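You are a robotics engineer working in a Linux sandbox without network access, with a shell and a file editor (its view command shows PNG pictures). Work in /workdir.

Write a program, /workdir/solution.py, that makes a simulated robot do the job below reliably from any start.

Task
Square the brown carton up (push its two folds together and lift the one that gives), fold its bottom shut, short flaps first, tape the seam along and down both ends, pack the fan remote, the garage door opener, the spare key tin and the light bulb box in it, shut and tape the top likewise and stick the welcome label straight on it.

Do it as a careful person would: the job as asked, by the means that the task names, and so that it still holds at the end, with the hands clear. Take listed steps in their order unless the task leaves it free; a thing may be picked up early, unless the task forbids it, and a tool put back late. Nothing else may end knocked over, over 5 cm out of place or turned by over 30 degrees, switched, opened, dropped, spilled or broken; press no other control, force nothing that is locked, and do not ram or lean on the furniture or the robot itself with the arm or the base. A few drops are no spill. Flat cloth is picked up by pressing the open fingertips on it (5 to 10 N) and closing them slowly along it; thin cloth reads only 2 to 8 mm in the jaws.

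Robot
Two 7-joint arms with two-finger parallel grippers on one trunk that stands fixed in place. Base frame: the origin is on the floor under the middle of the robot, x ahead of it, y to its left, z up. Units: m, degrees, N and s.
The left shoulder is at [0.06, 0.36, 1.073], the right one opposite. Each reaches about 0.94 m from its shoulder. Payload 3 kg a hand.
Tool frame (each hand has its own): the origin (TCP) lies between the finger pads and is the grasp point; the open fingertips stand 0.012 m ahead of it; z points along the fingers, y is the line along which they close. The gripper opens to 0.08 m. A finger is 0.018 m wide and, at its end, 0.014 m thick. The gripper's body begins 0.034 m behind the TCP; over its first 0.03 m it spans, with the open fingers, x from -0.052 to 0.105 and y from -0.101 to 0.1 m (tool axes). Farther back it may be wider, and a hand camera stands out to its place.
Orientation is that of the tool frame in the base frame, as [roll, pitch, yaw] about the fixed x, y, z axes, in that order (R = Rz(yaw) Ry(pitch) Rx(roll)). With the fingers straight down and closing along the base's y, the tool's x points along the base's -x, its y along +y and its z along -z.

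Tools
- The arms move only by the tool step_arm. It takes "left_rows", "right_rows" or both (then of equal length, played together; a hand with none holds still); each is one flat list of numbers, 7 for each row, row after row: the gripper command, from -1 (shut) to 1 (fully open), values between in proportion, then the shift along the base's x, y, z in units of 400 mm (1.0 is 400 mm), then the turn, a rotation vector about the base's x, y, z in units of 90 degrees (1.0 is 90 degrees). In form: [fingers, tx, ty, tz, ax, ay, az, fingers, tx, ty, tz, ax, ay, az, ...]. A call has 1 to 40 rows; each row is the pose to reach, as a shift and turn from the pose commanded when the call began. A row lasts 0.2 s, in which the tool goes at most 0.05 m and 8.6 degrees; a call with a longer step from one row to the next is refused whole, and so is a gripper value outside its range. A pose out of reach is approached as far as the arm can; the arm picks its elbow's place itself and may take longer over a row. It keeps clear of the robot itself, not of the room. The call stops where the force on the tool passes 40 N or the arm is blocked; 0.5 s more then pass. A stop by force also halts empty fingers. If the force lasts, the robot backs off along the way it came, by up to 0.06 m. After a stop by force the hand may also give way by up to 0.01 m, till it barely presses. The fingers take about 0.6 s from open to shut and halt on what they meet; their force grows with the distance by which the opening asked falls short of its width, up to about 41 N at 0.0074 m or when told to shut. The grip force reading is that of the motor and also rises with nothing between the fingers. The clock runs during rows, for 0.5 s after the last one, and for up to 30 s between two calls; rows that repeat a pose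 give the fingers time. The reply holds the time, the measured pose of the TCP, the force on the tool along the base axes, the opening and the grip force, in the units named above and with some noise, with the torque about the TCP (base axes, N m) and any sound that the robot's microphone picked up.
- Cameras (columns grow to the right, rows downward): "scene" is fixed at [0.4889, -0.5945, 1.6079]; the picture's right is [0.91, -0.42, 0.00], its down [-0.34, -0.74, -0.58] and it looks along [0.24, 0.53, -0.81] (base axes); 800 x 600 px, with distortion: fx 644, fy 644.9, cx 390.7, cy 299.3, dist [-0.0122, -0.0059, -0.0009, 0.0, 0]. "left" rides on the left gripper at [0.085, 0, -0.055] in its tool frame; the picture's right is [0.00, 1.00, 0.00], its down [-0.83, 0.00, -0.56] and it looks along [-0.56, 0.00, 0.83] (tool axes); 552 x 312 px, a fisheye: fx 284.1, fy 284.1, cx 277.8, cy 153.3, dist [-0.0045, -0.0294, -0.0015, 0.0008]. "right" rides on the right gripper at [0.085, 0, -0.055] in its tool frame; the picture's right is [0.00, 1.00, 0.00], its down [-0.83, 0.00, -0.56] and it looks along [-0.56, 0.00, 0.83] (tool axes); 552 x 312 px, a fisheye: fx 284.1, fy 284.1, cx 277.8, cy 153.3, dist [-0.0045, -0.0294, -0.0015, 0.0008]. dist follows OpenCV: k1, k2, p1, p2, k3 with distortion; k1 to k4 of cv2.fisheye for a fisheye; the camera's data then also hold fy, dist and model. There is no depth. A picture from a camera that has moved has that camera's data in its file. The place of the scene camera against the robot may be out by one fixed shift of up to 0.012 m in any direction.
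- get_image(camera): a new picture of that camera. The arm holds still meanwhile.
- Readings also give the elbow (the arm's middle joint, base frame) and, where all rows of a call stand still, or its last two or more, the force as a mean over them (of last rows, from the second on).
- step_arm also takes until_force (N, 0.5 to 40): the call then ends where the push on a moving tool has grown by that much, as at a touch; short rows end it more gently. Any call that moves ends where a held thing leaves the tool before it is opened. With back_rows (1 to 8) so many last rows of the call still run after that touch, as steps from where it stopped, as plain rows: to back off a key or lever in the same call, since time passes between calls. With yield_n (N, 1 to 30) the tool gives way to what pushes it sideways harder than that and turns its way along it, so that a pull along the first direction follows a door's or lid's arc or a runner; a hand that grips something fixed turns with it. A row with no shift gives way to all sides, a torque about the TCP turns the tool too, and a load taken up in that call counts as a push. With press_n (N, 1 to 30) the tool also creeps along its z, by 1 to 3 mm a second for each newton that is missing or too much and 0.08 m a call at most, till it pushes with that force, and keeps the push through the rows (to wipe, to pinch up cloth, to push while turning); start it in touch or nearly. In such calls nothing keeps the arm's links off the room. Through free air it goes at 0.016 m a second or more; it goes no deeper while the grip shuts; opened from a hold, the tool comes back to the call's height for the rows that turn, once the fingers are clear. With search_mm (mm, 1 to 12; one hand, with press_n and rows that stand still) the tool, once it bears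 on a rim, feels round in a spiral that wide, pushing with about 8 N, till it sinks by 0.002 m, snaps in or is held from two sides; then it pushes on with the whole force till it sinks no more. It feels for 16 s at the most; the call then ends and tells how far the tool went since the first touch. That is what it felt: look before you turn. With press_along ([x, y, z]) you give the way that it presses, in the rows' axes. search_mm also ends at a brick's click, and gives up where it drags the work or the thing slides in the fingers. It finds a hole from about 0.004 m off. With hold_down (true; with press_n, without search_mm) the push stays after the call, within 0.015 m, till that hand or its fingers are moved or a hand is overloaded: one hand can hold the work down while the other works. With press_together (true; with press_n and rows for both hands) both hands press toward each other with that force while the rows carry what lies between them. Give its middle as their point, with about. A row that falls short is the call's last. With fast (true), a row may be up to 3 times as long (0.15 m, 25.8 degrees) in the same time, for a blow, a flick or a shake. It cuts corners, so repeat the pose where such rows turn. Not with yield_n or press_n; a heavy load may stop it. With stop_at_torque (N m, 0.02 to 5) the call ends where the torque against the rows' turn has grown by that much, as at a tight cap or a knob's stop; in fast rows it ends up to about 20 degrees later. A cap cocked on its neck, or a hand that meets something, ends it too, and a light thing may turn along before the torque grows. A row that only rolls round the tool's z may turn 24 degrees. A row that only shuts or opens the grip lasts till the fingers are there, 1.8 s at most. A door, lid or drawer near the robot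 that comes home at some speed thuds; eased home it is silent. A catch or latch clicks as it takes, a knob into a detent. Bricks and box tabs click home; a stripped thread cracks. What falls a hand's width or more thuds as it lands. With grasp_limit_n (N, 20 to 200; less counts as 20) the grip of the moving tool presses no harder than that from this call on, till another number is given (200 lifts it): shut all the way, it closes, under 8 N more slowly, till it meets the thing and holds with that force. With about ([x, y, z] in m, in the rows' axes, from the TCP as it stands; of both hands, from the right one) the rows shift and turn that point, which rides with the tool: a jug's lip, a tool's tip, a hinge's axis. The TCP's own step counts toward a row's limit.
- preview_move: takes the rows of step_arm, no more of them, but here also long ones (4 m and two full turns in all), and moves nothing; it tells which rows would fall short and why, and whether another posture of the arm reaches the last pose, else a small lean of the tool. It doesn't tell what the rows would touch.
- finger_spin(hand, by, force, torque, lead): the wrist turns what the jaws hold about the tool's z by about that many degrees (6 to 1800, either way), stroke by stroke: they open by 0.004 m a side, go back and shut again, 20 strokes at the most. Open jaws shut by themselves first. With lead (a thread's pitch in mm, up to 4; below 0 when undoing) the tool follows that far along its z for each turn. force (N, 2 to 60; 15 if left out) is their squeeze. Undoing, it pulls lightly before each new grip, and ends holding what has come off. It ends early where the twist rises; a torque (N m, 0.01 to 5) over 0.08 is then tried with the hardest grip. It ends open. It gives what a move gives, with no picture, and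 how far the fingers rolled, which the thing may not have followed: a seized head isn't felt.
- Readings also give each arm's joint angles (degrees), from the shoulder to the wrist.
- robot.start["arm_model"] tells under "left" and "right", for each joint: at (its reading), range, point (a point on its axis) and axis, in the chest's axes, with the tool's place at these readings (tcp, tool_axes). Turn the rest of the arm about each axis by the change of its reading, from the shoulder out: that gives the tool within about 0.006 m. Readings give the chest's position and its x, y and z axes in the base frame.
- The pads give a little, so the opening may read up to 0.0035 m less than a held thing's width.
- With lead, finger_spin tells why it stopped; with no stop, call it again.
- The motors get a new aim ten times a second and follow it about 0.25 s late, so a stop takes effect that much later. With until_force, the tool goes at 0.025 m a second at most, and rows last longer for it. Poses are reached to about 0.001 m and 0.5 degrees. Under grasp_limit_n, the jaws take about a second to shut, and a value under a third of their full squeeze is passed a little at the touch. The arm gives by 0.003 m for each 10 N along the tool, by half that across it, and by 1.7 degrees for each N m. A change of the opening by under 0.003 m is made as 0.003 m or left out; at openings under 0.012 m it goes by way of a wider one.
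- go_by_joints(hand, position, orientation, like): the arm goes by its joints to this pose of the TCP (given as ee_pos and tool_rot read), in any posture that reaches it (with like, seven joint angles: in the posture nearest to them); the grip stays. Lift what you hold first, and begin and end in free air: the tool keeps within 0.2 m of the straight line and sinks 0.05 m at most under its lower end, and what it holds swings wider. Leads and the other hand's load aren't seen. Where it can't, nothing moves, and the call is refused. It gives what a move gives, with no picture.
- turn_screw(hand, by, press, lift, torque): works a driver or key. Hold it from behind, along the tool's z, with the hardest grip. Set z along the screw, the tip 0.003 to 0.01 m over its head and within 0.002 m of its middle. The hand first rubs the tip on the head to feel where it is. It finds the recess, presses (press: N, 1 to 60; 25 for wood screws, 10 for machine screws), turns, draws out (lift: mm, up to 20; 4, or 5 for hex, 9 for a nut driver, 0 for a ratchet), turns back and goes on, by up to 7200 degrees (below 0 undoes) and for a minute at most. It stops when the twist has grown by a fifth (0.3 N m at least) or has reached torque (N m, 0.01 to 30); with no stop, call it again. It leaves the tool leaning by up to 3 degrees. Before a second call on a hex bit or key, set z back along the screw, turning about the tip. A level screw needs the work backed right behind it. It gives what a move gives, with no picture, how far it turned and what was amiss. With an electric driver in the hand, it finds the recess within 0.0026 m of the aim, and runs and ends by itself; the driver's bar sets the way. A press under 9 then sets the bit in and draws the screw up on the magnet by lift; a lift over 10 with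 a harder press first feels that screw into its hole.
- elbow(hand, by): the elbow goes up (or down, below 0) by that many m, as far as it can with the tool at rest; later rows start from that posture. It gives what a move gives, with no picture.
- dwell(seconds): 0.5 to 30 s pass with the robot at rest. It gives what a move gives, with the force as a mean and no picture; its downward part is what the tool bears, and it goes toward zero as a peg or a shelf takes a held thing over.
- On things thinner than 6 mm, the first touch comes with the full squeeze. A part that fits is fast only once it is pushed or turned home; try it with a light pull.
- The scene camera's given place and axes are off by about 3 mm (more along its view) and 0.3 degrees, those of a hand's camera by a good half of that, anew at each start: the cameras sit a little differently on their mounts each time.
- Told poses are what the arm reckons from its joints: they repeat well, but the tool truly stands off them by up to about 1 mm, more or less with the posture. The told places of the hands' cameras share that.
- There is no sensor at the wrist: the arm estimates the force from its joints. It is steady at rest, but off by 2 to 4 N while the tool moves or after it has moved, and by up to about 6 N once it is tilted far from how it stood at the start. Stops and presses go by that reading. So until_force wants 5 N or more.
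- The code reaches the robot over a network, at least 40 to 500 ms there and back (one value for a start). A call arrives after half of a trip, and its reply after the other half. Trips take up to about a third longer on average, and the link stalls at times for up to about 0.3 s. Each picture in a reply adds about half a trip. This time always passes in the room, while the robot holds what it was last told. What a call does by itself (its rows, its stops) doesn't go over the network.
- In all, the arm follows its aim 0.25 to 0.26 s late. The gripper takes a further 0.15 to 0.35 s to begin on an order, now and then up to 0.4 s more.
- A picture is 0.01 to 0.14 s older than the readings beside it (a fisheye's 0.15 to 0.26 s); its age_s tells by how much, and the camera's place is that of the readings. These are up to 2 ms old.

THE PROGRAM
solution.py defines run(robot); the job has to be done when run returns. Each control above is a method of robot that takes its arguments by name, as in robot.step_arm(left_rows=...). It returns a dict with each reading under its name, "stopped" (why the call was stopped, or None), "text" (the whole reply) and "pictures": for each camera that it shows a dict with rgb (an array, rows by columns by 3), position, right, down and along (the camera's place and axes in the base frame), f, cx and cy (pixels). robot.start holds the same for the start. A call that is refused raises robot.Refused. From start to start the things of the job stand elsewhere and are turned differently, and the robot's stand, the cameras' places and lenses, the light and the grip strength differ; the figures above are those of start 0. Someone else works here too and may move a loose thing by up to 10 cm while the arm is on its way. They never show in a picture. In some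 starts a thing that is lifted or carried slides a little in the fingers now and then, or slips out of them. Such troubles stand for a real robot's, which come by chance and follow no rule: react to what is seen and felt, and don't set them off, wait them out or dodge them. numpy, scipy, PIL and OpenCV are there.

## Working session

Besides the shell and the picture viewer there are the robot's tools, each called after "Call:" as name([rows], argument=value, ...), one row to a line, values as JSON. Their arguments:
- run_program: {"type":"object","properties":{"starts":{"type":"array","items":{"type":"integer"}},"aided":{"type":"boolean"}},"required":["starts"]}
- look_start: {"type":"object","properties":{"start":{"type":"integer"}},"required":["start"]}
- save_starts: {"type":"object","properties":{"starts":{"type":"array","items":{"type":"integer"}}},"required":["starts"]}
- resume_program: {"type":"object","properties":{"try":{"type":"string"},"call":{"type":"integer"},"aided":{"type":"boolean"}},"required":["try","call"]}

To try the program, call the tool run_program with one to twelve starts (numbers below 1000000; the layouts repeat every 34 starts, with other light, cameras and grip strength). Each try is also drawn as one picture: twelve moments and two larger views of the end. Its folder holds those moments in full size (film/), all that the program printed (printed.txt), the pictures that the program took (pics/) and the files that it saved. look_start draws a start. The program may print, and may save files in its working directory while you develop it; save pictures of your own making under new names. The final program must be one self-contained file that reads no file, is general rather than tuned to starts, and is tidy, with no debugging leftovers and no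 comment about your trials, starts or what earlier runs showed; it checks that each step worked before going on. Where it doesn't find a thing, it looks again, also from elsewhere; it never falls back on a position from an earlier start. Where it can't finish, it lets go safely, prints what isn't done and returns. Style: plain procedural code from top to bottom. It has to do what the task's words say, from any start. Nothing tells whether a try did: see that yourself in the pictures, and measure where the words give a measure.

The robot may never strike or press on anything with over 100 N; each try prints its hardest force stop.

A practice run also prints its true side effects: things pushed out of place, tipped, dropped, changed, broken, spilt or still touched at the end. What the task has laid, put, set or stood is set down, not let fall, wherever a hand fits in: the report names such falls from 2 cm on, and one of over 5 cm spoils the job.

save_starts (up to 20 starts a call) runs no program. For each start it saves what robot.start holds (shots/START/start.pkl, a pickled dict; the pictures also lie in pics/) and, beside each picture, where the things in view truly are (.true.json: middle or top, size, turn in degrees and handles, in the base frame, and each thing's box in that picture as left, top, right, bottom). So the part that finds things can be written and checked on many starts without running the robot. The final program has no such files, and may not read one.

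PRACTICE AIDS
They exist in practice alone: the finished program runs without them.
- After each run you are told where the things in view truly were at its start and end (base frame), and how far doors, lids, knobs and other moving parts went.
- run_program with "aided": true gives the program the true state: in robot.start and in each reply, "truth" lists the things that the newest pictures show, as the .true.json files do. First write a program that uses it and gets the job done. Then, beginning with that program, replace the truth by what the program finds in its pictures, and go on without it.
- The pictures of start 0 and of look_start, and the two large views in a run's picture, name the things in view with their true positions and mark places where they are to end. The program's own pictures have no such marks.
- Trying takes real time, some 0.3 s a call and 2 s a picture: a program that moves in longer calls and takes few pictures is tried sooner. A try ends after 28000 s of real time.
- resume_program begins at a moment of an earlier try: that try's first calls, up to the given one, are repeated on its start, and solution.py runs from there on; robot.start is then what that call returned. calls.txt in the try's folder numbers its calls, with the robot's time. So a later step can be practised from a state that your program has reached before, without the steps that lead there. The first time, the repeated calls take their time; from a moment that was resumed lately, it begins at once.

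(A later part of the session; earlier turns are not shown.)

```bash
cd /workdir/w; sed -n 1,400p p3_carton.py
```

```text
# ---------------------------------------------------------------- hands

SHOULDER = {"left": vec(0.06, 0.36, 1.073), "right": vec(0.06, -0.36, 1.073)}
SIDE = {"left": 1, "right": -1}
UPRIGHT_POSTURE = (25, 5, 5, 120, 0, 60)
POINTING_POSTURE = (60, 35, 10, 110, -112, 85, -45)
TAPING_POSTURE = (-41, 43, 20, 73, 48, 107, 57)      # keeps the right elbow off the left wrist
GENTLE_GRIP, FULL_GRIP = 20, 200


def wrist_for(hand, p, camera):
    """The last joint's angle with the fingers down at p and the camera toward the given direction."""
    return wrap(SIDE[hand] * (yaw_of(camera) - 180 - yaw_of(p - SHOULDER[hand])) + 45) - 45


def upright(hand, p, R):
    """The usual posture for a roughly downward hand."""
    return *UPRIGHT_POSTURE, wrist_for(hand, p, R[:, 0])


def stretch(hand, p, R):
    """How far a pose takes the wrist from the shoulder."""
    return np.linalg.norm(p - R[:, 2] * 0.23 - SHOULDER[hand])


def can_reach(hand, p, R):
    return -190 < wrist_for(hand, p, R[:, 0]) < 100 and 0.36 < stretch(hand, p, R) < 0.775


def way_to(hand, p, R, height):
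    """Waypoints for a roughly downward hand to a pose, over the given height, the wrist turning its free way."""
    p0, R0 = S.aim[hand]
    high = max(height, min(p0[2], p[2]))
    a, b = at_height(p0, max(high, p0[2])), at_height(p, max(high, p[2]))
    twist = SIDE[hand] * (wrist_for(hand, b, R[:, 0]) - wrist_for(hand, a, R0[:, 0]))
    twist += yaw_of(b - SHOULDER[hand]) - yaw_of(a - SHOULDER[hand])
    middle = [((a + b) / 2, rot(UP, twist / 2) @ R0)] if abs(twist) > 120 and R0[2, 2] < -0.7 else []
    return [(a, R0), *middle, (b, R), (p, R)]


def reach(hand, p, R, height=1.05, opening=None):
    """Bring a roughly downward hand to a pose through free air."""
    way = way_to(hand, p, R, height)
    way[1] += (opening,)
    if not go(hand, *way, may_stop=True):
        shift(hand, UP * max(0.0, height - pose(hand)[0][2]))
        swing(hand, at_height(p, max(height, p[2])), R, upright(hand, p, R))
        go(hand, (p, R, opening))


def ease(hand, *waypoints):
    """Go where nothing should be in the way, slowly enough to stop if something is."""
    go(hand, *waypoints, until_force=14)


def grip(hand, name, breadth, newtons=FULL_GRIP):
    """Shut the fingers on a thing of this breadth and lift it a little."""
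    jaws(hand, 0, grasp_limit_n=newtons, hold=5); rb('grip', hand)
    need(abs(width(hand) - breadth) < 0.005, f"the {name} isn't in the fingers")
    S.taken[hand] = name, *S.aim[hand]
    shift(hand, UP * 0.025, step=0.01)


def set_down(hand, p, opening):
    """Lower what the hand holds to where the hand has the place p, or till it stands, and let go of it."""
    for newtons in (9, 14, 20):
        go(hand, (p,), until_force=newtons, may_stop=True)
        if pose(hand)[0][2] < p[2] + 0.015:
            break
    need(pose(hand)[0][2] < p[2] + 0.015, f"the {S.taken[hand][0]} can't be set down")
    del S.taken[hand]
    jaws(hand, opening); rb('set', hand)


def press(hand, newtons, along, *waypoints, hold=8, **options):
    return go(hand, *(waypoints or [(None,)]), press_n=newtons, press_along=along.tolist(), hold=hold, **options)


def watch_pose(hand, centre):
    """Where a hand waits, with its camera on the carton."""
    eye = at_height(centre, 1.22) + vec(-0.19, 0.31 * SIDE[hand], 0)
    return viewpoint(eye, at_height(centre, 0.93), -UP)


def stand_back(centre, hands=HANDS):
    """Raise the hands to where they watch the carton, each in its upright posture."""
    ways = {}
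    for hand in hands:
        p, R = watch_pose(hand, centre)
        ways[hand] = [*way_to(hand, p, R, 1.08)[:-1], (p, R, 0.08)]
    move(**ways, may_stop=True)
    for hand in hands:
        p, R = watch_pose(hand, centre)
        like = upright(hand, p, R)
        drift = np.abs(vec(*S.reading[hand + "_joint angles"]) - like)
        if drift.max() > 75 or drift[2] > 25 or np.linalg.norm(pose(hand)[0] - p) > 0.02:
            swing(hand, p, R, like)


def make_way_for(hand):
    """Draw the other hand back."""
    other = HANDS[hand == "left"]
    p = vec(0.42, 0.3 if other == "left" else -0.56, 1.12)
    if SIDE[other] * (p - S.aim[other][0])[1] > 0.1:
        reach(other, p, DOWN, opening=0.08)


def let_go():
    """Raise the hands, and put what one of them still holds back where it was taken."""
    held, S.taken = S.taken, {}
    for hand in reversed(HANDS):
        if hand not in held:
            jaws(hand, min(0.08, width(hand) + 0.02), may_stop=True)
        go(hand, (at_height(S.aim[hand][0], max(1.14, S.aim[hand][0][2])),), step=0.02, may_stop=True)
    for hand, (_, p, R) in held.items():
        swing(hand, at_height(p, 1.05), R, upright(hand, p, R))
        go(hand, (p + UP * 0.06, R), may_stop=True)
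        go(hand, (p, R), until_force=9, may_stop=True)
        jaws(hand, min(0.08, width(hand) + 0.02), may_stop=True)
        shift(hand, UP * 0.2, may_stop=True)


def tried(step, *arguments):
    """Do a step and tell whether it went through; if it didn't, let go."""
    try:
        step(*arguments)
        return True
    except Failed as trouble:
        print(f"Letting go, as {trouble}."); where(trouble)
        let_go()
        return False


def attempt(step, *arguments):
    """Do a step, and begin it afresh once or twice if it fails."""
    if not (tried(step, *arguments) or tried(step, *arguments)):
        step(*arguments)


# ---------------------------------------------------------------- looking

LOOKOUTS = [("left", vec(0.65, 0.08, TABLE)), ("right", vec(0.66, -0.42, TABLE)), ("left", vec(0.76, 0.17, TABLE)),
            ("left", vec(0.72, -0.12, TABLE)), ("right", vec(0.6, -0.2, TABLE)), ("right", vec(0.66, -0.72, TABLE))]
# The hand, and its camera's height over the things, bearing from them and level distance.
CALIBRATION_VIEWS = [("left", 0.42, 160, 0.17), ("left", 0.28, 90, 0.17), ("left", 0.36, 270, 0.22),
                     ("right", 0.28, 270, 0.17), ("right", 0.42, 200, 0.26), ("right", 0.32, 190, 0.1)]


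def look(hand):
    return develop(remounted(picture(hand), S.mounts[hand]))


def look_from(hand, eye, target, up, height=1.0):
    """A picture of a place from eye, or from as near to there as the hand reaches."""
    while stretch(hand, *viewpoint(eye, target, up)) > 0.77:
        eye = eye + unit(SHOULDER[hand] - eye) * 0.02
    reach(hand, *viewpoint(eye, target, up), height=height, opening=0.08)
    return look(hand)


def look_down(hand, target, height, aside=0):
    """A picture of a place from that high above it, from the side of the hand's shoulder or so many degrees aside."""
    back = at_height(SHOULDER[hand] - target, 0)
    distance = max((0.7 if aside else 0.4) * height, np.linalg.norm(back) - 0.58)
    back = rot(UP, aside) @ unit(back)
    make_way_for(hand)
    return look_from(hand, target + back * distance + UP * height, target, back)


def search(*names):
    """Look over the table from one place after another till the things are found."""
    missing = set(names)
    for (aside, height), (hand, target) in itertools.product(((0, 0.44), (45, 0.36), (-45, 0.36)), LOOKOUTS):
        view = look_down(hand, target, height, aside)
        for name in sorted(missing):
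            place = locate(view, name, target, 0.26)
            if place:
                S.places[name] = place
                missing.remove(name)
        if not missing:
            return
    raise Failed(f"the {' and the '.join(sorted(missing))} can't be found")


def calibrate():
    """Find how each hand's camera really sits, from how the small things appear from several sides."""
    names = [LABEL, *SIZES]
    marks = np.array([at_height(S.places[name][0], LOOKS[name].height) for name in names])
    target, sightings = vec(min(marks[:, 0].mean(), 0.68), marks[:, 1].mean(), 0.76), []
    for hand, height, yaw, back in CALIBRATION_VIEWS:
        make_way_for(hand)
        view = look_from(hand, target + heading(yaw) * back + UP * height, target, heading(yaw))
        for k, name in enumerate(names):
            place = locate(view, name, marks[k], 0.02)
            if place:
                sightings.append((HANDS.index(hand), view, k, project(view, at_height(place[0], marks[k, 2]))))

    def misses(unknowns):
        mounts, points = unknowns[:12].reshape(2, 6), marks + unknowns[12:].reshape(-1, 2) @ (X, Y) / 1000
        pixels = [project(remounted(view, mounts[h]), points[k]) - seen for h, view, k, seen in sightings]
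        return np.concatenate([*pixels, *mounts / np.repeat((5, 0.45), 3), unknowns[12:] / 50])

    unknowns = least_squares(misses, np.zeros(12 + 2 * len(names)), loss="soft_l1", f_scale=0.7).x
    unknowns = least_squares(misses, unknowns, loss="cauchy").x
    S.mounts = dict(zip(HANDS, unknowns[:12].reshape(2, 6)))
    dbg('MOUNTS', *unknowns[:12].reshape(2, 6).round(2), len(sightings), np.percentile(abs(misses(unknowns)[:2 * len(sightings)]), [50, 90, 100]).round(2))
    for name, by in zip(names, unknowns[12:].reshape(-1, 2)):
        S.places[name] = S.places[name][0] + vec(*by, 0) / 1000, S.places[name][1]; dbg('    ', name, err(name, *S.places[name]))


def see(name, height=0.27):
    """Look at a thing from close by, following it if it isn't where it was, and give its middle and direction."""
    asides = itertools.cycle((0, 45, -45))
    aside = next(asides)
    for _ in range(7):
        last = S.places[name][0]
        hand = "right" if name in (FLAT, GUN) or last[1] < -0.17 else "left"
        place = locate(look_down(hand, at_height(last, LOOKS[name].height), height, aside), name, last, 0.14)
        if place:
            S.places[name] = place
            if np.linalg.norm(place[0] - last) < 0.05:
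                return place
        else:
            aside = next(asides)
            if aside == 0:
                search(name)
    raise Failed(f"the {name} can't be made out")


def see_carton(*shapes):
    """Find the opened carton with both hands' cameras, and tell which of the shapes it has."""
    for aside in (0 * X, X * 0.05, Y * 0.08, -Y * 0.08):
        stand_back(S.box[0] + aside)
        S.views = [look(hand) for hand in HANDS]
        found = locate_carton(S.views, shapes, *S.box)
        if found:
            number, *S.box, S.skew = found; boxerr()
            return number
    raise Failed("the carton isn't to be seen as it should be")


def see_face(rim):
    """Find the standing carton, and tell at which stage of being shut its upper face is."""
    return list(STAGES)[see_carton(*(box_shape(rim, stage) for stage in STAGES))]


def box_is_at(spot, yaw):
    return np.linalg.norm(S.box[0] - spot) < 0.015 and abs(wrap(yaw - yaw_of(S.box[1]))) < 5


# ---------------------------------------------------------------- room to move

def hand_points(opening):
    """Points on the fingers, the gripper's body and its camera, in the tool frame."""
    finger = np.vstack([block((-0.009, 0, -0.008), (0.009, 0.014, TIP)), block((-0.01, 0, -0.034), (0.01, 0.027, -0.012))])
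    finger += Y * opening / 2
    return np.vstack([finger, finger * (1, -1, 1), block((-0.032, -0.101, -0.09), (0.032, 0.101, -0.034), 0.014),
                      block((-0.052, -0.045, -0.09), (0.11, 0.045, -0.034), 0.014)])


def obstacles(besides):
    """What stands on the table, each as its middle, direction and size: feeder, label, leaflet, carton, items."""
    label, away = S.places[LABEL]
    leaflet = max(S.far_side + 0.1, S.places[besides][0][0] + 0.06)
    things = [(label + away * 0.025, away, vec(0.118, 0.12, 0.075)), (label, away, vec(0.114, 0.076, 0.076)),
              (vec(leaflet + 0.1, -0.3, 0), X, vec(0.2, 0.7, 0.4)), (*S.box, vec(0.235, 0.175, 0.19))]
    return things + [(*S.places[name], S.sizes[name]) for name in SIZES if name in S.places and name != besides]


def clearance(points, things):
    least = 1.0
    for centre, along, size in things:
        d = points - at_height(centre, TABLE)
        outside = np.column_stack([abs(d @ along) - size[0] / 2, abs(d @ left_of(along)) - size[1] / 2, d[:, 2] - size[2]])
        least = min(least, (np.linalg.norm(np.maximum(outside, 0), axis=1) + np.minimum(outside.max(1), 0)).min())
    return least


def slide(p, R, centre, spot, turn, opening=0.08):
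    """Press the right fingertips on a thing from a pose just above it, slide its centre to a spot and turn it."""
    reach("right", p + UP * 0.06, R, height=1.07, opening=opening)
    go("right", (p,), until_force=12, may_stop=True)
    press("right", 10, -UP, hold=22)
    offset = S.aim["right"][0] - centre
    press("right", 10, -UP, *((spot + rot(UP, t) @ offset, rot(UP, 1.25 * t) @ R) for t in np.linspace(0, turn, 4)),
          hold=1, step=0.01, turn=4)
    shift("right", UP * 0.08, step=0.015)


# ---------------------------------------------------------------- tape gun

GUN_HEIGHT = 0.769
GUN_GRIPS = {RIGHT_WAY_UP: (-0.04, -0.0175), ON_ITS_BACK: (-0.065, 0.0175)}     # along and across it from its middle
ROLLER = vec(-0.1825, -0.0335, 0)   # in the tool frame
ROLLER_RADIUS = 0.012
GUN_SPOTS = [vec(x, y, 0) for y in (-0.8, -0.77) for x in (0.66, 0.7, 0.63)]
TURNING_PLACE = vec(0.66, -0.64, 0), heading(60)
GRIP_LEAN = rot(Y, -16)         # lets the handle's end bear on the hand, so that the heavy nose can't sag


def gun_grip(centre, nose):
    along, across = GUN_GRIPS[S.gun_rest]
    return at_height(centre, GUN_HEIGHT) + nose * along + left_of(nose) * across, frame(-UP, -nose) @ GRIP_LEAN


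def gun_room(centre, nose):
    """The room around the hand that grips the gun where it lies; less than none if it can't get there."""
    p, R = gun_grip(centre, nose)
    if can_reach("right", p, R):
        return clearance(p + hand_points(0.06) @ R.T, obstacles(GUN))
    return -0.05 - 0.1 * np.linalg.norm(centre - TURNING_PLACE[0]) + 0.01 * nose[0]


def take_gun():
    """Grip the tape gun by its handle from above and lift it."""
    p, R = gun_grip(*S.places[GUN])
    reach("right", p + UP * 0.06, R, height=1.07, opening=0.06)
    ease("right", (p,))
    grip("right", GUN, 0.022); gg('taken', ('right',))
    S.gun_home = S.gun_home or S.places[GUN]


def put_gun(centre, nose):
    p, R = gun_grip(centre, nose)
    height = 0.86 if S.aim["right"][0][1] < S.box[0][1] - (0.18 if S.aim["right"][1][0, 0] < -0.8 else 0.32) else 1.08
    go("right", *way_to("right", p + UP * 0.04, R, height), step=0.03); gg('put', ('right',))
    S.places[GUN] = centre, nose
    set_down("right", p, 0.06)
    shift("right", UP * 0.1)


def drag_gun():
    """Press on the gun's roll and drag it to where it can be gripped; if it stands on edge, pull it over sideways."""
    (centre, nose), things, flat = S.places[GUN], obstacles(GUN), S.gun_rest in GUN_GRIPS
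    body = gun_model(S.gun_rest)[0][::61] @ rot(UP, yaw_of(nose)).T
    top, opening = at_height(centre + nose * 0.038, 0.797 if flat else 0.852), 0.05 * flat
    hand, shares = hand_points(opening), (0.25, 0.5, 0.75, 1)

    def room_on_the_way(points, by, turn):
        return clearance(np.vstack([centre + by * k + points @ rot(UP, turn * k).T for k in shares]), things)

    if flat:
        drags = [(heading(yaw) * distance, turn) for distance in (0.04, 0.08, 0.14) for yaw in range(0, 360, 30) for turn in (0, -50, 50)]
        drags.sort(key=lambda drag: 0.03 * np.linalg.norm(drag[0]) + 1e-4 * abs(drag[1])
                   - min(0.03, gun_room(centre + drag[0], rot(UP, drag[1]) @ nose)))
    else:
        drags = [(left_of(nose) * sin(S.gun_rest[0]) * way, 0) for way in (0.11, -0.11)]
        drags += [(unit(TURNING_PLACE[0] - centre) * 0.11, 0)]
    tight = min(0.008, clearance(centre + body, things) - 0.002)
    for by, turn in drags:
        if (centre + by)[0] > min(centre[0], 0.6) and (centre + by)[1] > min(centre[1], -0.8) and room_on_the_way(body, by, turn) > tight:
            for tilt, yaw in itertools.product((0, 25, -15, 50), sorted(range(0, 360, 30), key=lambda yaw: heading(yaw) @ nose)):
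                R = frame(lean(heading(yaw), tilt), heading(yaw))
                p = top - R[:, 2] * TIP
                if (all(can_reach("right", p + by * k, rot(UP, 1.25 * turn * k) @ R) for k in (0, *shares))
                        and min(clearance(p + hand @ R.T, things), room_on_the_way(p - centre + hand @ R.T, by, turn)) > 0.005):
                    S.places[GUN] = centre + by, nose; dbg('DRAG', by, turn, tilt, yaw)
                    return slide(p + UP * 0.015, R, centre, centre + by, turn, opening)
    raise Failed("the tape gun can't be got at")


def turn_gun_over():
    """Lift the gun by the end of its handle, spin it half round and draw it down on the table, pivoting in the fingers."""
    centre, nose = S.places[GUN]
    end = at_height(centre - nose * 0.132 + left_of(nose) * 0.0175, 0.763)

    def at(ahead, up, tilt, spin):
        return end + nose * ahead + UP * up, frame(lean(nose, tilt), nose) @ rot(UP, -spin)

    reach("right", *at(0, 0.06, 20, 0), height=0.9, opening=0.06)
    ease("right", at(0, 0, 20, 0))
    grip("right", GUN, 0.022, GENTLE_GRIP); qq('right')
    go("right", at(0.08, 0.19, 20, 0), *(at(0.24, 0.32, 20, spin) for spin in (0, 90, 180)), at(0.24, 0.28, 50, 180), step=0.015); qq('right'); gg('spun', ('scene',))
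    go("right", at(0.22, 0.262, 55, 180), at(0.14, 0.25, 55, 180), at(0.07, 0.22, 55, 180), at(0.02, 0.15, 40, 180),
       at(0, 0.02, 0, 180), step=0.008, turn=3); rb('down', 'right'); gg('down', ('scene',))
    set_down("right", end + UP * 0.006, 0.06)
    shift("right", UP * 0.1)


def bring_gun(*place):
    """See to it that the tape gun lies right way up at a place, given as its middle and direction."""
    for _ in range(12):
        here, along = see(GUN, 0.3)
        centre, nose = TURNING_PLACE if S.gun_rest == ON_ITS_BACK else place
        if S.gun_rest in GUN_GRIPS and np.linalg.norm(here - centre) < 0.02 and along @ nose > cos(10):
            if S.gun_rest == RIGHT_WAY_UP:
                return
            tried(turn_gun_over)
        elif S.gun_rest not in GUN_GRIPS or gun_room(here, along) < 0.005:
            tried(drag_gun)
        elif tried(take_gun):
            tried(put_gun, centre, nose)
    raise Failed("the tape gun won't lie where it is put")


def parking_place():
    """A free place for the tape gun, out of the way to the right."""
    view = look_down("right", at_height(GUN_SPOTS[0], TABLE), 0.4)
    footprint = grid(np.arange(-0.17, 0.17, 0.005), np.arange(-0.08, 0.08, 0.005), [TABLE + 0.01])
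    return max(GUN_SPOTS, key=lambda spot: min(0.96, share([view], "grey red tape card", spot + footprint))), X
```

```bash
cd /workdir/w; sed -n 400,780p p3_carton.py
```

```text
    return max(GUN_SPOTS, key=lambda spot: min(0.96, share([view], "grey red tape card", spot + footprint))), X


# ---------------------------------------------------------------- squaring

FLAT_SPOT = vec(0.60, -0.38, 0)
FOLD_SPOT = vec(0.60, -0.32, 0)
TAPE_SPOT = vec(0.612, -0.24, 0)
PACK_SPOT = vec(0.60, -0.40, 0)
SEAM_YAW = 9                    # for taping and packing: keeps the right arm within its reach at both ends


def fetch_flat():
    """See to it that the flat carton lies at its spot, its folds to the left and right."""
    for _ in range(9):
        centre, along = see(FLAT, 0.42)
        turn = wrap(-90 - yaw_of(along))
        if np.linalg.norm(centre - FLAT_SPOT) < 0.02 and abs(turn) < 5:
            return
        if tried(slide, at_height(centre + along * 0.03, 0.775), frame(-UP, -left_of(along)), centre, FLAT_SPOT, turn):
            S.places[FLAT] = FLAT_SPOT, -Y
    raise Failed("the flat carton won't slide into place")


def square_up(start, level):
    """Push the folds together, lift the right one and take the walls well past square, as they spring back.

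    The walls begin at the angle start. Lying flat, the fold gives most easily when it is pushed at the height
    of its crease; level is the offset from there.
    """
    centre, along = S.box
    fold, hinge = centre - along * 0.11, centre + along * 0.11

    def corner(angle):
        return at_height(hinge, 0.7435) + 0.16 * (along * cos(angle) + UP * sin(angle))

    def finger_at(tip, side, tilt):
        """The right hand, wide open, with its outer (1) or inner (-1) fingertip at a point."""
        R = frame(lean(-along, tilt), -left_of(along))
        return tip - side * 0.039 * (along * cos(tilt) - UP * sin(tilt)) - R[:, 2] * TIP, R, 0.078

    def lifter(angle, gap=-0.01, up=0.0):
        return finger_at(corner(angle) + along * gap + UP * (up + np.interp(angle, [40, 80], [level - 0.0005, -0.003])),
                         1, np.interp(angle, [40, 80], [10, 6]))

    def presser(angle, tilt=-8, clear=0.0):
        return finger_at(corner(angle) - along * np.interp(angle, [100, 135], [0.086, 0.078]) + UP * (clear + 0.001), -1, tilt)

    def backstop(angle, gap=0.0, up=0.0):
        out = 0.011 + gap + max(0.0, 0.043 - 0.055 * cos(angle) / sin(angle))
        return at_height(fold - along * out, TABLE + TIP + 0.003 + up), frame(-UP, -along), 0.04

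    def fold_gives():
        gap, idle = 0.004, force("left")
        for angle, newtons in ((2, 9), (4.5, 23)):
            while (idle - force("left")) @ along < newtons and gap > -0.036:
                gap -= 0.004
                go("right", lifter(angle, gap + 0.004), lifter(angle, gap), step=0.003, touch=True)
            rb(f'push {gap:.3f}')
        lift = (lifter(a, np.interp(a, [6, 22], [gap, -0.01])) for a in range(6, 39, 2))
        return ((idle - force("left")) @ along > 15 and go("right", *lift, step=0.008, touch=True, may_stop=True)
                and (idle - force("left")) @ along < 15)

    for hand, (p, R, opening) in zip(HANDS, (backstop(start, 0.012, 0.06), lifter(start, 0.012, 0.06))):
        reach(hand, p, R, height=0.97, opening=opening)
    move([backstop(start, 0.012, 0.004)], [lifter(start, 0.012, 0.004)], step=0.012)
    move([backstop(start)], [lifter(start, 0.004)], step=0.004, hold=1)
    if start < 10 and not fold_gives():
        go("right", lifter(2, 0.0), lifter(2, 0.02), step=0.008, may_stop=True)
        move([backstop(2, 0.012), backstop(2, 0.012, 0.1)], [(None,), lifter(2, 0.012, 0.1)], may_stop=True)
        raise Failed("the carton's fold doesn't give")
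    angles = range(100, max(start, 38), -4)[::-1]
    move([backstop(a) for a in angles], [lifter(a) for a in angles], step=0.008, touch=HANDS); rb(100)
    need(any(go("right", presser(100, 6), presser(100), step=0.002, turn=2, touch=True, may_stop=True) for _ in range(3)),
         "the hand can't get on top of the carton")
    go("left", backstop(100, 0.015, 0.01), backstop(100, 0.035, 0.12), backstop(100, 0.18, 0.29))
    go("right", *(presser(a) for a in range(103, 134, 3)), step=0.008, touch=True); rb(133)
    wait(8)
    go("right", *(presser(a, clear=0.006 + (133 - a) * 0.0007) for a in range(128, 90, -6)), step=0.012)
    shift("right", UP * 0.08)


def wall_angle():
    """Find the carton that lies on its side, and tell how far its short walls have risen."""
    slants = (0, 30, 60, 87)
    number = see_carton(*map(tube_shape, slants))
    return round(90 - slants[number] - S.skew)


def open_carton():
    angle = 0
    for level in (0, 0.001, -0.001, 0.002, 0, 0):
        if angle < 10:
            fetch_flat()
            angle, S.box = 2, (S.places[FLAT][0] - S.places[FLAT][1] * 0.08, S.places[FLAT][1])
        tried(square_up, angle, level)
        angle = wall_angle(); dbg('ANGLE', angle)
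        if angle > 78:
            return
    raise Failed("the carton won't open")


# ---------------------------------------------------------------- turning the carton over

def roll(middle, half, across, angle, to):
    """Clamp the carton between both hands at a middle, roll it a quarter turn away about that line and set it down."""
    def hands(point, turn, out):
        poses = []
        for hand in HANDS:
            R = rot(across, turn) @ frame(-SIDE[hand] * across, UP) @ rot(Y, -15)
            poses.append((point + SIDE[hand] * across * (half + out + 0.0015) - R[:, 2] * TIP, R, 0.04))
        return poses

    def both(*stations, **options):
        move(*zip(*(hands(*station) for station in stations)), **options)

    both((middle + UP * 0.06, angle, 0.13), (middle, angle, 0.1)); qq()
    both((middle, angle, 0.012), step=0.02)
    both((middle, angle, -0.005), step=0.006, hold=1, touch=HANDS)
    both((at_height(middle, 0.955), angle, -0.005), (at_height(to, 0.955), angle + 90, -0.005),
         (to + UP * 0.008, angle + 90, -0.005), step=0.02, turn=6, touch=HANDS)
    both((to, angle + 90, -0.005), step=0.004, hold=1, touch=HANDS); rb('rolled'); qq()
    both((to, angle + 90, 0.012), (to + UP * 0.08, min(angle + 90, 20), 0.05), step=0.015)


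def stand_tube_up():
    need(abs(wall_angle() - 90) < 20, "the carton's walls have sprung back")
    centre, along = S.box
    away = left_of(along)
    roll(at_height(centre - away * 0.015, 0.864), HALF_LENGTH, -along, -35, at_height(FOLD_SPOT + away * 0.04, 0.886))
    S.box = FOLD_SPOT, along


def tip_on_end():
    see_carton(box_shape(BOTTOM_RIM, "shut"))
    centre, along = S.box
    roll(at_height(centre - along * 0.04, 0.894), HALF_WIDTH, left_of(along), -80, at_height(PACK_SPOT + along * 0.062, 0.894))
    S.box = PACK_SPOT, along


def tip_upright():
    see_carton(upended_shape)
    centre, along = S.box
    roll(at_height(centre + along * 0.007, 0.894), HALF_WIDTH, left_of(along), -90, at_height(PACK_SPOT + along * 0.04, 0.825))
    S.box = PACK_SPOT, along


# ---------------------------------------------------------------- flaps

def fold_short_flaps(rim):
    """With the seam across, push both short flaps in and bend each far down, so that it springs back to level."""
    centre, along = S.box
    toward_robot = -left_of(along)

    def finger(hand, fold, up=0.0, back=0.0):
        inward = along * SIDE[hand]
        dip = np.interp(fold, [0, 60, 115, 170], [55, 50, 45, 82])
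        rise = inward * sin(dip) + UP * cos(dip)
        R = frame(inward * cos(dip) - UP * sin(dip), toward_robot * cos(27) - rise * sin(27))
        flap, outside = inward * sin(fold) + UP * cos(fold), UP * sin(fold) - inward * cos(fold)
        thickness = 0.002 + 0.009 * abs(R[:, 0] @ outside) + 0.014 * abs(R[:, 1] @ outside)
        tip = (at_height(centre - inward * (0.112 + back), rim - 0.004 + up) - toward_robot * 0.01
               + flap * np.interp(fold, [0, 90, 115], [0.06, 0.04, 0.035]) + outside * thickness)
        return tip - R[:, 2] * TIP, R, 0.0

    def both(*stations, **options):
        return move(*([finger(hand, *station) for station in stations] for hand in HANDS), **options)

    both((0, 0.06, 0.12), (0, 0, 0.1))
    both((0, 0, 0.015), step=0.02)
    both(*((fold,) for fold in range(5, 116, 10)), step=0.01, touch=HANDS)
    for hand in HANDS:
        go(hand, *(finger(hand, fold) for fold in np.linspace(115, 162, 8)), step=0.005, turn=5, touch=True)
        wait(6); rb('short', hand)
        go(hand, *(finger(hand, fold) for fold in np.linspace(162, 115, 6)), step=0.01, touch=True)
    both((100,), (85,), (85, 0.13), step=0.02)


def pinch_card(hand):
    jaws(hand, 0, grasp_limit_n=FULL_GRIP); rb('pinch', hand)
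    need(0.0008 < width(hand) < 0.008, "the flap isn't between the fingers")


def turn_box(rim, spot, yaw):
    """Pinch a standing long flap from above and slide the carton to a spot, its seam along yaw."""
    centre, along = S.box

    def pinch(share, up=0.0):
        seam = rot(UP, share * wrap(yaw - yaw_of(along))) @ along
        return at_height(centre + (spot - centre) * share - left_of(seam) * 0.0815, rim + 0.066 + up), frame(-UP, -seam)

    reach("right", *pinch(0, 0.06), height=rim + 0.16, opening=0.05)
    ease("right", pinch(0))
    pinch_card("right")
    go("right", *map(pinch, np.linspace(0, 1, 15)[1:]), turn=6)
    jaws("right", 0.04)
    shift("right", UP * 0.09)
    S.box = spot, heading(wrap(yaw + 45, 180) - 45)


def slide_box(rim, spot, yaw):
    """Slide the carton, its long flaps down, to a spot, its seam along yaw."""
    centre, along = S.box
    slide(at_height(centre, rim + 0.06), frame(-UP, -along), centre, spot, wrap(yaw - yaw_of(along)))
    S.box = spot, heading(yaw)


def crease_long_flaps(rim, sides):
    """With the seam ahead, pinch each long flap from its near end and bend it over until it stays half shut."""
    centre, along = S.box
    across, ahead = left_of(along), frame(along, UP)

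    def pinch(side, fold, out=0.0):
        bent = rot(along, side * fold)
        return at_height(centre + side * across * 0.0815 - along * (0.097 + out), rim) + bent @ UP * 0.07, bent @ ahead

    swing("left", at_height(centre - along * 0.15 + across * 0.3, 1.12), ahead, POINTING_POSTURE)
    go("left", (at_height(centre - along * 0.15 + across * 0.22, rim + 0.08),))
    for side in sides:
        go("left", (*pinch(side, 0, 0.05), 0.04), pinch(side, 0), step=0.025)
        pinch_card("left")
        go("left", *(pinch(side, fold) for fold in np.linspace(0, 72, 11)[1:]), hold=1, touch=True)
        wait(6)
        go("left", *(pinch(side, fold) for fold in (64, 56, 48, 42)))
        jaws("left", 0.02)
        go("left", pinch(side, 42, 0.05))
    go("left", (at_height(centre - along * 0.15, rim + 0.16),), (at_height(centre - along * 0.15 + across * 0.3, 1.15), ahead))
    swing("left", *watch_pose("left", centre), (*UPRIGHT_POSTURE, 0))


# ---------------------------------------------------------------- taping

TAPE_END = 0.047                # how far down the walls the tape goes: the two strips must not meet


def hold_flaps_shut(top):
    """Press both long flaps down with a finger each, and twist them against each other till the carton is square."""
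    centre, along = S.box
    twist = np.clip(7 * S.skew, -20, 20)

    def fingers(turn, z):
        ahead = rot(UP, turn) @ along
        R = frame(lean(ahead, 35), ahead)
        return at_height(centre - along * 0.055, z) - R[:, 2] * TIP, R

    reach("left", *fingers(-twist / 2, top + 0.1), height=top + 0.15, opening=0.08)
    go("left", fingers(-twist / 2, top + 0.014), step=0.015, touch=True)
    jaws("left", 0.028, touch=True)
    go("left", fingers(-twist / 2, top + 0.002), step=0.005, touch=True)
    press("left", 20, -UP)
    z = S.aim["left"][0][2] - TIP * cos(35)
    press("left", 20, -UP, fingers(twist / 2, z), turn=2, hold_down=True); rb('shut', 'left')
    need(abs(pose("left")[0][2] - top - 0.014) < 0.006, "the long flaps don't lie shut")


def hold_box_down(hand, top, ahead):
    """Press on the shut carton beside its long edge, so that it can't slide."""
    centre, along = S.box
    outward = SIDE[hand] * left_of(along)
    R = frame(lean(-outward, 35), outward)
    p = at_height(centre + along * ahead + outward * 0.064, top + 0.012) - R[:, 2] * TIP
    go(hand, (p + outward * 0.12 + UP * 0.1, R, 0.04), (p + outward * 0.02 + UP * 0.03,), (p,))
    press(hand, 25, -UP, hold_down=True); rb('held', hand); qq()
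    need(abs(pose(hand)[0][2] - top - 0.014) < 0.008, "the carton isn't under the hand")


def tape_seam(top):
    """Roll the tape up the far end, along the seam and down the near end, and cut it."""
    centre, along = S.box
    across, roller = left_of(along), ROLLER.copy()

    def gun(place, tilt):
        R = frame(across, UP) @ rot(UP, -tilt)
        return place - R @ roller, R @ GRIP_LEAN

    def feel(face, outward):
        """Press the roller on a face and tell how far out it stands from where it was thought to be."""
        press("right", 8, -outward, hold=16, touch=True)
        p, R = pose("right")
        off = (p + R @ GRIP_LEAN.T @ roller - face) @ outward - ROLLER_RADIUS; rb('feel %.4f' % off)
        need(abs(off) < 0.012, "the tape gun's roller doesn't meet the carton")
        return off

    def round_edge(edge, radius, bearings, tilts):
        return [gun(edge + radius * (UP * cos(b) + along * sin(b)), t) for b, t in zip(bearings, tilts)]

    def run_along(*waypoints, step=0.005, **options):
        go("right", *waypoints, step=step, turn=4, touch=True, **options); rb('run', 'right')

    far = at_height(centre + along * HALF_LENGTH, top)
    start = far + along * (ROLLER_RADIUS + 0.008) - UP * TAPE_END
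    poised = gun(at_height(start - across * 0.24 - along * 0.13, 0.88), 0)
    go("right", (at_height(S.aim["right"][0], 0.95),), (poised[0] - across * 0.06,), poised)
    swing("right", *poised, TAPING_POSTURE); qq(); gg('poised', ('right',))
    go("right", gun(far - across * 0.16 - along * 0.08 + UP * 0.03, 0), gun(at_height(start, top + 0.025), 0)); qq()
    go("right", gun(start, 0), step=0.012); qq()
    far = far + along * feel(far, along)
    for out in (0.0, -0.005, -0.01):
        S.heard = ""
        run_along(*(gun(far + along * out - UP * down, 0) for down in (TAPE_END, TAPE_END - 0.014)), hold=1)
        if "rip" in S.heard:
            break
        run_along(gun(start + UP * 0.014, 0), gun(start, 0))
    need("rip" in S.heard, "the tape doesn't stick")
    run_along(gun(far + along * out - UP * 0.005, 0))
    run_along(gun(far + along * 0.005 + UP * 0.021, 0), gun(far - along * 0.02 + UP * 0.021, 0))
    roller[0] -= feel(far, UP)
    run_along(gun(far - along * 0.055 + UP * 0.0095, 0), step=0.008)
    need(width("right") < 0.0235, "the tape gun's roller is caught")
    shift("left", UP * 0.07)
    shift("left", across * 0.15)
    hold_box_down("left", top, -0.03)
    near = far - along * 2 * HALF_LENGTH
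    run_along(gun(near + along * 0.008 + UP * 0.009, 20), step=0.008); qq()
    run_along(*round_edge(near - UP * 0.007, 0.017, range(-10, -91, -20), range(28, 73, 11)),
              gun(near - along * 0.017 - UP * 0.014, 72), hold=1); qq()
    S.unbroken = "snap" not in S.heard
    near = near - along * feel(near, -along)
    end = near - along * 0.0075 - UP * (TAPE_END - 0.005)
    run_along(gun(at_height(end, top - 0.014), 72), gun(end, 72), step=0.004, hold=2); qq()
    S.heard = ""
    for tilt, deeper, up in ((56, 2, 0), (48, 4, 0), (43, 5, 0), (38, 5, 0), (38, 3, 12), (38, 0, 40)):
        if "snap" not in S.heard:
            run_along(gun(end + (along * deeper + UP * up) / 1000, tilt), hold=1)
    need("snap" in S.heard, "the tape isn't cut")
    shift("right", -along * 0.03, step=0.005)
    shift("left", UP * 0.06)
    go("right", gun(end - along * 0.035 - across * 0.15 + UP * 0.05, 30), poised, (poised[0] - across * 0.06, DOWN)); qq()


def tape(rim, gun_place):
    S.unbroken = False
    hold_flaps_shut(rim + 0.002)
    take_gun()
    tape_seam(rim + 0.002)
    put_gun(*gun_place)


def is_taped(rim):
    """Whether the tape lies along the seam and down both ends."""
    centre, along = S.box

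    def covered(view, line, sides):
        """How much of a line is browner than the card further out, on all or on any of its two sides."""
        colour = read(view, view["colour"], line[:, None] + left_of(along) * vec(-0.045, -0.01, 0.01, 0.045)[:, None])
        brown = np.log(colour[..., 0] / colour[..., 2])
        return sides(brown[:, 1:3] > brown[:, ::3].mean(1, keepdims=True) + 0.1, axis=1).mean()

    seam = at_height(centre, rim) + along * np.linspace(-0.1, 0.1, 21)[:, None]
    shares = [max(covered(view, seam, np.all) for view in S.views)]
    for hand, end in zip(HANDS, (-along, along)):
        wall = at_height(centre + end * HALF_LENGTH, rim - 0.025)
        view = look_from(hand, wall + end * 0.07 + left_of(along) * SIDE[hand] * 0.15 + UP * 0.11, wall, -UP, 1.12); qq(hand)
        shares.append(covered(view, wall + UP * np.linspace(-0.015, 0.015, 11)[:, None], np.any))
        shift(hand, UP * 0.1)
    dbg('TAPE', np.round(shares, 2))
    return min(shares) > 0.7


def shut_face(rim, gun_place):
    """Look at the face that is up and do what it calls for next, till it is shut and taped."""
    for _ in range(9):
        stage = see_face(rim); dbg('stage', stage)
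        spot = (FOLD_SPOT, -90) if stage == "open" else (TAPE_SPOT, SEAM_YAW)
        if stage == "shut" and S.unbroken and is_taped(rim):
            return
        if not box_is_at(*spot):
            tried(slide_box if STAGES[stage][1] else turn_box, rim, *spot)
        elif stage == "open":
            tried(fold_short_flaps, rim)
        elif stage in ("short flaps in", "half creased"):
            tried(crease_long_flaps, rim, (-1,) if stage == "half creased" else (1, -1))
        else:
            bring_gun(*S.parking)
            if not tried(tape, rim, gun_place):
                bring_gun(*gun_place)
    raise Failed("the carton's flaps can't be shut and taped")
```

```bash
cd /workdir/w; cat p4_pack.py p5_label.py p6_run.py; cat e_drop.py; cat gs.sh mk.sh sum.sh
```

```text
# ---------------------------------------------------------------- packing

RELAY_SPOTS = [vec(x, y, 0) for y in (-0.19, -0.175, -0.16, -0.145) for x in (0.6, 0.57, 0.64, 0.68)]
CARTON_FLOOR = 0.745
HAND_OFFSET = 0.016             # of the TCP from the carton's middle, when the hand is inside it

# In the order of packing: place across the carton, height above its floor, side of the hand's camera.
# They make a narrow pile in the middle, which leaves room for the short flaps to be bent in.
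PILE = {TIN: (-0.041, 0.0, 1), OPENER: (0.046, 0.0, -1), REMOTE: (-0.016, 0.024, 1), BULB: (-0.016, 0.044, 1)}


def stands_up(name):
    return S.sizes[name][2] > SIZES[name][2]


def item_points(name, centre, along):
    half = S.sizes[name] / 2
    return at_height(centre, TABLE + half[2]) + block(-half, half, 0.012) @ np.array([along, left_of(along), UP])


def hand_for(p, R):
    """The hand that reaches a pose, the left by choice, or None."""
    return next((hand for hand in (HANDS if p[1] < 0.03 else HANDS[:1]) if can_reach(hand, p, R)), None)


def best_grip(name, centre, along):
    """The grip across an item's width that has most room around it: that room, and the pose."""
    size, things = S.sizes[name], obstacles(name)
    hand, options = hand_points(size[1] + 0.022), [(-1.0, -1.0, None, None)]
    for tilt, slide, camera in itertools.product((0, 15, -15, 30), (0, -0.15, 0.15, -0.27, 0.27), (along, -along)):
        R = frame(lean(camera, tilt), camera)
        p = at_height(centre + along * slide * size[0], TABLE + max(0.017, size[2] - 0.005))
        awkward = abs(tilt) * 1e-4 + abs(slide) * 0.01
        if hand_for(p, R) and options[-1][0] < 0.012 - awkward:
            room = clearance(p + hand @ R.T, things)
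            options.append(max(options[-1], (min(room, 0.012) - awkward, room, p, R), key=lambda option: option[0]))
    _, room, p, R = options[-1]
    return min(room, clearance(item_points(name, centre, along), things[:2]) + 0.002), p, R


def best_slide(name):
    """Where to press on a hemmed-in item with shut fingertips, and by how much to slide it to get a grip on it."""
    (centre, along), size, things = S.places[name], S.sizes[name], obstacles(name)
    hand, body = hand_points(0), item_points(name, centre, along)
    presses = []
    for yaw, tilt, slide in itertools.product(range(0, 360, 15), (0, -20, 20, 35, 48), (0, -0.2, 0.2)):
        R = frame(lean(heading(yaw), tilt), heading(yaw))
        p = at_height(centre + along * slide * size[0], TABLE + size[2] + 0.009 * sin(abs(tilt))) - R[:, 2] * TIP
        if hand_for(p, R):
            presses.append((min(clearance(p + hand @ R.T, things), 0.015) - abs(tilt) * 1e-4 - abs(slide) * 0.01, p, R))
    presses = sorted(presses, key=lambda option: -option[0])[:6]
    options, tight, shares = [], min(0.008, clearance(body, things) - 0.001), np.linspace(0, 1, 6)[1:]
    for distance, yaw in itertools.product((0.03, 0.055, 0.085, 0.12), range(0, 360, 20)):
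        by = heading(yaw) * distance
        x, y, _ = centre + by
        if x > min(centre[0], 0.55) and y < S.left_side and clearance(np.vstack([body + by * k for k in shares]), things) > tight:
            room = best_grip(name, centre + by, along)[0]
            if room == -1:
                room = -0.1 * x
            for score, p, R in presses:
                if hand_for(p + by, R):
                    free = min(score, clearance(np.vstack([p + by * k + hand @ R.T for k in shares[::2]]), things))
                    options.append((3 * free + min(room, 0.016) - distance * 0.03, free, room, p, R, by))
    need(options, f"the {name} is hemmed in")
    return max(options, key=lambda option: option[0])[1:]


def slide_item(name):
    _, _, p, R, by = best_slide(name)
    hand = min(hand_for(p, R), hand_for(p + by, R), key=lambda hand: hand != hand_for(p, R))
    make_way_for(hand)
    reach(hand, p + UP * 0.008, R, height=0.93, opening=0)
    press(hand, 8, -UP, hold=12)
    press(hand, 8, -UP, (S.aim[hand][0] + by,), hold=1, step=0.006)
    shift(hand, UP * 0.12)
    S.places[name] = S.places[name][0] + by, S.places[name][1]


def grip_item(hand, name, p, R):
    """Take an item across its width and lift it a little."""
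    make_way_for(hand)
    reach(hand, p + UP * 0.05, R, height=0.93, opening=S.sizes[name][1] + 0.022)
    ease(hand, (p,))
    grip(hand, name, S.sizes[name][1], GENTLE_GRIP)


def relay(name):
    """Bring an item to a free spot beside the carton, where the right hand can take it as it needs to.

    If it stands on its side or end, it is set down leaning past its balance, and so lies down.
    """
    (centre, along), size = S.places[name], S.sizes[name]
    room, p, R = best_grip(name, centre, along)
    if room < 0.007 and (centre - S.box[0])[1] < 0.2 and S.box[0][1] > PACK_SPOT[1] - 0.05:
        see_carton(box_shape(TOP_RIM, "open"))
        turn_box(TOP_RIM, PACK_SPOT - Y * 0.11, SEAM_YAW)
        return see_carton(box_shape(TOP_RIM, "open"))
    if room < 0.007:
        return slide_item(name)
    hand = hand_for(p, R)
    grip_item(hand, name, p, R)
    hand_at = hand_points(size[1] + 0.022) @ DOWN.T + UP * (TABLE + 0.017)
    taken_up = np.vstack([hand_at - X * 0.03, hand_at + X * 0.03, item_points(name, 0 * X, X)])
    spot = max(RELAY_SPOTS, key=lambda spot: min(0.012, clearance(spot + taken_up, obstacles(name))))
    turns = [rot(UP, yaw - yaw_of(along)) for yaw in (0, 180)]
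    turn = min(turns, key=lambda Q: -(Q @ R)[0, 2] + 0.01 * (Q @ R)[0, 0])
    foot, tilt = at_height(spot + Y * size[1] / 2, TABLE), rot(X, -33 * stands_up(name))
    over_feeder = clearance(np.linspace(centre, spot, 20) + UP * TABLE, obstacles(name)[:2]) < 0.12
    high = p[2] + (0.1 if over_feeder else 0.06)
    p, R = foot + tilt @ (spot + turn @ (p - centre) - foot), tilt @ turn @ R
    S.places[name] = spot, X
    go(hand, *way_to(hand, p + UP * 0.03, R, high))
    set_down(hand, p, size[1] + 0.022)
    shift(hand, tilt @ UP * 0.1)


def packing_grip(name):
    """The right hand's pose on an item for taking it into the carton, or None where that can't be had."""
    (centre, along), size, (place, _, side) = S.places[name], S.sizes[name], PILE[name]
    camera = along * np.sign(-along[0])
    p = at_height(centre - camera * (HAND_OFFSET + place * side), TABLE + min(size[2] + 0.002, 0.03))
    R = frame(lean(camera, 10), camera)
    at_hand = p[1] < -0.13 and 0.52 < p[0] < 0.75 and -camera[0] > cos(30) and not stands_up(name)
    if at_hand and clearance(p + hand_points(size[1] + 0.022) @ R.T, obstacles(name)) > 0:
        return p, R


def put_in_carton(name):
    (_, level, side), (middle, seam), (p, R) = PILE[name], S.box, packing_grip(name)
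    grip_item("right", name, p, R)
    camera = left_of(seam) * side
    R = frame(lean(camera, 10), camera)
    p = at_height(middle - camera * HAND_OFFSET, max(0.781, CARTON_FLOOR + level + p[2] - TABLE + 0.001))
    go("right", *way_to("right", at_height(p + camera * 0.021, 0.985), R, 0.985))
    ease("right", (at_height(p + camera * 0.018, 0.935),), (at_height(p, 0.92),), (p + UP * 0.012,)); rb('low', 'right')
    set_down("right", p, S.sizes[name][1] + 0.016)
    go("right", (p + UP * 0.02,), (at_height(p, 0.93),), (at_height(p, 1.0),), step=0.015)


def fetch_and_put(name):
    for _ in range(7):
        see(name)
        if packing_grip(name):
            return put_in_carton(name)
        relay(name)
    raise Failed(f"the {name} can't be brought to hand")


def seen_inside(name):
    """See to it that the open carton stands at its spot, and tell how much of its floor shows an item's colour."""
    for _ in range(4):
        see_carton(box_shape(TOP_RIM, "open"))
        if box_is_at(PACK_SPOT, SEAM_YAW):
            middle, seam = S.box
            view = look_from("right", at_height(middle - X * 0.03, 1.12), at_height(middle, 0.76), -X, 1.05)
            floor = grid(np.arange(-0.1, 0.1, 0.003), np.arange(-0.075, 0.075, 0.003), [0.77])
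            return share([view], "grey" if name == REMOTE else COLOURS[name], placed(*middle[:2], yaw_of(seam), floor)[0])
        tried(turn_box, TOP_RIM, PACK_SPOT, SEAM_YAW)
    raise Failed("the carton won't slide into place")


def pack(name):
    """Bring an item to hand and lay it in the carton."""
    before = seen_inside(name)
    for _ in range(8):
        tried(fetch_and_put, name)
        after = seen_inside(name); dbg('INSIDE %.3f %.3f' % (before, after)); tt(name)
        if after > before + 0.025:
            del S.places[name]
            return
    raise Failed(f"the {name} isn't in the carton")
# ---------------------------------------------------------------- label

LABEL_PLACE = 0.04              # of its middle from the seam


def holds_label():
    jaws("left", 0, grasp_limit_n=FULL_GRIP); rb('label?', 'left')
    return width("left") > 0.00015


def take_label():
    """Pinch the end of the label that juts out of the feeder and peel it off."""
    centre, away = see(LABEL, 0.23)
    edge = at_height(centre - away * LABEL_LENGTH / 2, LABEL_HEIGHT)
    R = frame(lean(away, 55), left_of(away))

    def at(inward, up):
        return edge + away * inward + UP * up, R

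    reach("left", *at(-0.06, 0.08), height=1.0, opening=0.03); qq()
    go("left", at(-0.03, 0.01), at(0.008, 0), at(0.0134, 0.017), step=0.008); rb('in', 'left'); qq()
    need(holds_label(), "the label isn't in the fingers")
    go("left", at(0.009, 0.029), at(0, 0.048), at(-0.03, 0.078), at(-0.05, 0.13), step=0.006)


def stick_label(top):
    """Lay the label on the left flap, far end first, and rub it down."""
    centre, along = S.box
    across = left_of(along)
    end = at_height(centre + across * LABEL_PLACE + along * LABEL_LENGTH / 2, top)

    def laying(slopes, up=0.0):
        """The label with its far end on the carton, its thirds rising at these slopes."""
        p = end + UP * up + sum(n * (UP * sin(a) - along * cos(a)) for n, a in zip((0.038, 0.038, 0.03), slopes))
        return p, frame(lean(along, 90 - slopes[2]), across)

    def lay():
        p, R = laying((55, 47, 32), 0.04)
        go("left", (at_height(S.aim["left"][0], p[2] + 0.02),), (p + UP * 0.02, R), (p, R)); qq()
        go("left", laying((55, 47, 32), -0.002), step=0.006, hold=1)
        go("left", laying((30, 35, 40)), laying((10, 25, 50)), laying((0, 0, 60), 0.003), step=0.006)
        press("left", 8, -UP); rb('laid')
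        go("left", (S.aim["left"][0] + along * 0.005 + UP * 0.005, None, 0.012), hold=3)
        shift("left", -S.aim["left"][1][:, 2] * 0.1, step=0.006)
        return not holds_label()

    hold_box_down("right", top, 0.06)
    need(lay() or lay() or lay(), "the label clings to the finger")
    R = frame(lean(along, 20), across)
    for inward in (0.019, 0.057, 0.095):
        p = end - along * inward - R[:, 2] * TIP
        go("left", (p + UP * 0.04, R), step=0.02)
        ease("left", (p + UP * 0.007,))
        press("left", 10, -UP); rb('rub', 'left')
        shift("left", UP * 0.04)
    shift("right", UP * 0.08)


def label_carton():
    for _ in range(6):
        see_face(TOP_RIM)
        centre, along = S.box
        place = locate(look_down("left", at_height(centre, TOP_RIM), 0.27), LABEL, centre, 0.1, TOP_RIM + 0.003 - LABEL_HEIGHT)
        if place:
            dbg('LABEL', (place[0] - centre) @ along, (place[0] - centre) @ left_of(along), yaw_of(place[1]) - yaw_of(along)); tt(LABEL)
            return need(abs(place[1] @ along) > cos(8), "the label isn't straight")
        if not box_is_at(TAPE_SPOT, SEAM_YAW):
            tried(slide_box, TOP_RIM, TAPE_SPOT, SEAM_YAW)
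        elif tried(take_label):
            tried(stick_label, TOP_RIM + 0.002)
    raise Failed("the label isn't on the carton")
# ---------------------------------------------------------------- the job

def survey():
    S.places, S.sizes, S.handled, S.gun_home, S.unbroken = {}, {}, (), None, False
    S.box = 0 * X, X                    # out of the way till it is opened
    S.mounts = {hand: np.zeros(6) for hand in HANDS}
    search(*LOOKS)
    calibrate()
    spread = np.array([S.places[name][0] for name in (LABEL, *PILE)])
    S.far_side, S.left_side = max(0.74, spread[:, 0].max()), spread[:, 1].max() + 0.03
    S.parking = parking_place()
    S.handled = GUN, *PILE              # from here on these may have fallen over


def shut_bottom():
    attempt(stand_tube_up)
    shut_face(BOTTOM_RIM, S.parking)
    attempt(tip_on_end)
    attempt(tip_upright)


def shut_top():
    """The carton is first turned the other way round, which brings its front flap to the left for the label."""
    tried(turn_box, TOP_RIM, FOLD_SPOT, 90)
    shut_face(TOP_RIM, S.gun_home)


STEPS = [("finding the things", survey),
         ("putting the tape gun aside", lambda: bring_gun(*S.parking)),
         ("squaring the carton up", open_carton),
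         ("shutting and taping the bottom", shut_bottom),
         *((f"packing the {name}", lambda name=name: pack(name)) for name in PILE),
         ("shutting and taping the top", shut_top),
         ("sticking the label on", label_carton),
         ("putting the tape gun back", lambda: bring_gun(*S.gun_home))]


def run(robot):
    begin(robot)
    for number, (name, step) in enumerate(STEPS):
        try:
            stage(number, name); step()
        except (Failed, robot.Refused) as trouble:
            where(trouble); let_go()
            print(f"Stopped: {trouble}. Not done: {', '.join(name for name, _ in STEPS[number:])}.")
            return
    print("The carton is packed, taped and labelled.")
def drop_gun(k, share, top=BOTTOM_RIM + .002):
    centre, along = S.box; across = left_of(along)
    def gun(place, tilt):
        R = frame(across, UP) @ rot(UP, -tilt)
        return place - R @ ROLLER, R @ GRIP_LEAN
    far = at_height(centre + along * HALF_LENGTH, top)
    start = far + along * (ROLLER_RADIUS + 0.008) - UP * TAPE_END
    poised = gun(at_height(start - across * 0.24 - along * 0.13, 0.88), 0)
    take_gun()
    way = [(at_height(S.aim["right"][0], 0.95), S.aim['right'][1]), (poised[0] - across * 0.06, S.aim['right'][1]), poised,
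           gun(far - across * 0.16 - along * 0.08 + UP * 0.03, 0), gun(at_height(start, top + 0.025), 0), gun(start, 0)]
    if k > 2:
        go('right', *way[:3]); swing("right", *poised, TAPING_POSTURE); way = way[3:]; k -= 3
    if k: go('right', *way[:k])
    rows = rows_through({'right': [way[k]]}, .04, 8)['right']
    go('right', rows[round(share * (len(rows) - 1))])
    S.taken = {}; jaws('right', .06, hold=2); rb('dropped', 'right')
    S.places[GUN] = at_height(pose('right')[0], 0), X
    let_go()
def run(robot):
    begin(robot); load(STATE, box=(TAPE_SPOT, heading(9)))
    stand_back(TAPE_SPOT); bring_gun(*S.parking)
    for k, share in DROPS:
        print('===== drop', k, share, 't%.0f' % S.reading['clock'], S.calls)
        drop_gun(k, share); bring_gun(*S.parking)
#!/bin/bash
W=200 ./pr.sh $1 | grep -E "=====|fallen|FAILED|STOP|SHORT|DRAG|locate tape gun sure (0.[6-9]|1)" | grep -v "as much as" | sed -E 's/tape gun //; s/F\[[^]]*\]//; s/^ +//' | cut -c1-135| head -${N:-70}
#!/bin/bash
cd /workdir/w; parts=$(ls p[0-9]_*.py)
if [ "$1" = final ]; then python strip.py; else (cat $parts dw.py ${1:-e1.py}; echo "run = guarded(run)") > ../solution.py; fi
python -m pyflakes ../solution.py 2>/dev/null | grep -v redefinition | head; python -c "import ast;ast.parse(open('/workdir/solution.py').read())"
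#!/bin/bash
# short summary of runs matching a prefix
for d in /workdir/runs/$1*; do echo "#### $d ff $(grep -m1 -oE 'ff [0-9.]+' $d/printed.txt)"; grep -v '^\s*$' $d/printed.txt | grep -E "${G:-^===== (4|8|9|10)|^FAILED|STOP|SHORT|!!|Stopped|TAPE|LABEL|HEARD.*(snap|thud)|packed,}" | grep -v 'as much as was asked' | cut -c1-${W:-150} | head -${N:-28}; done
```

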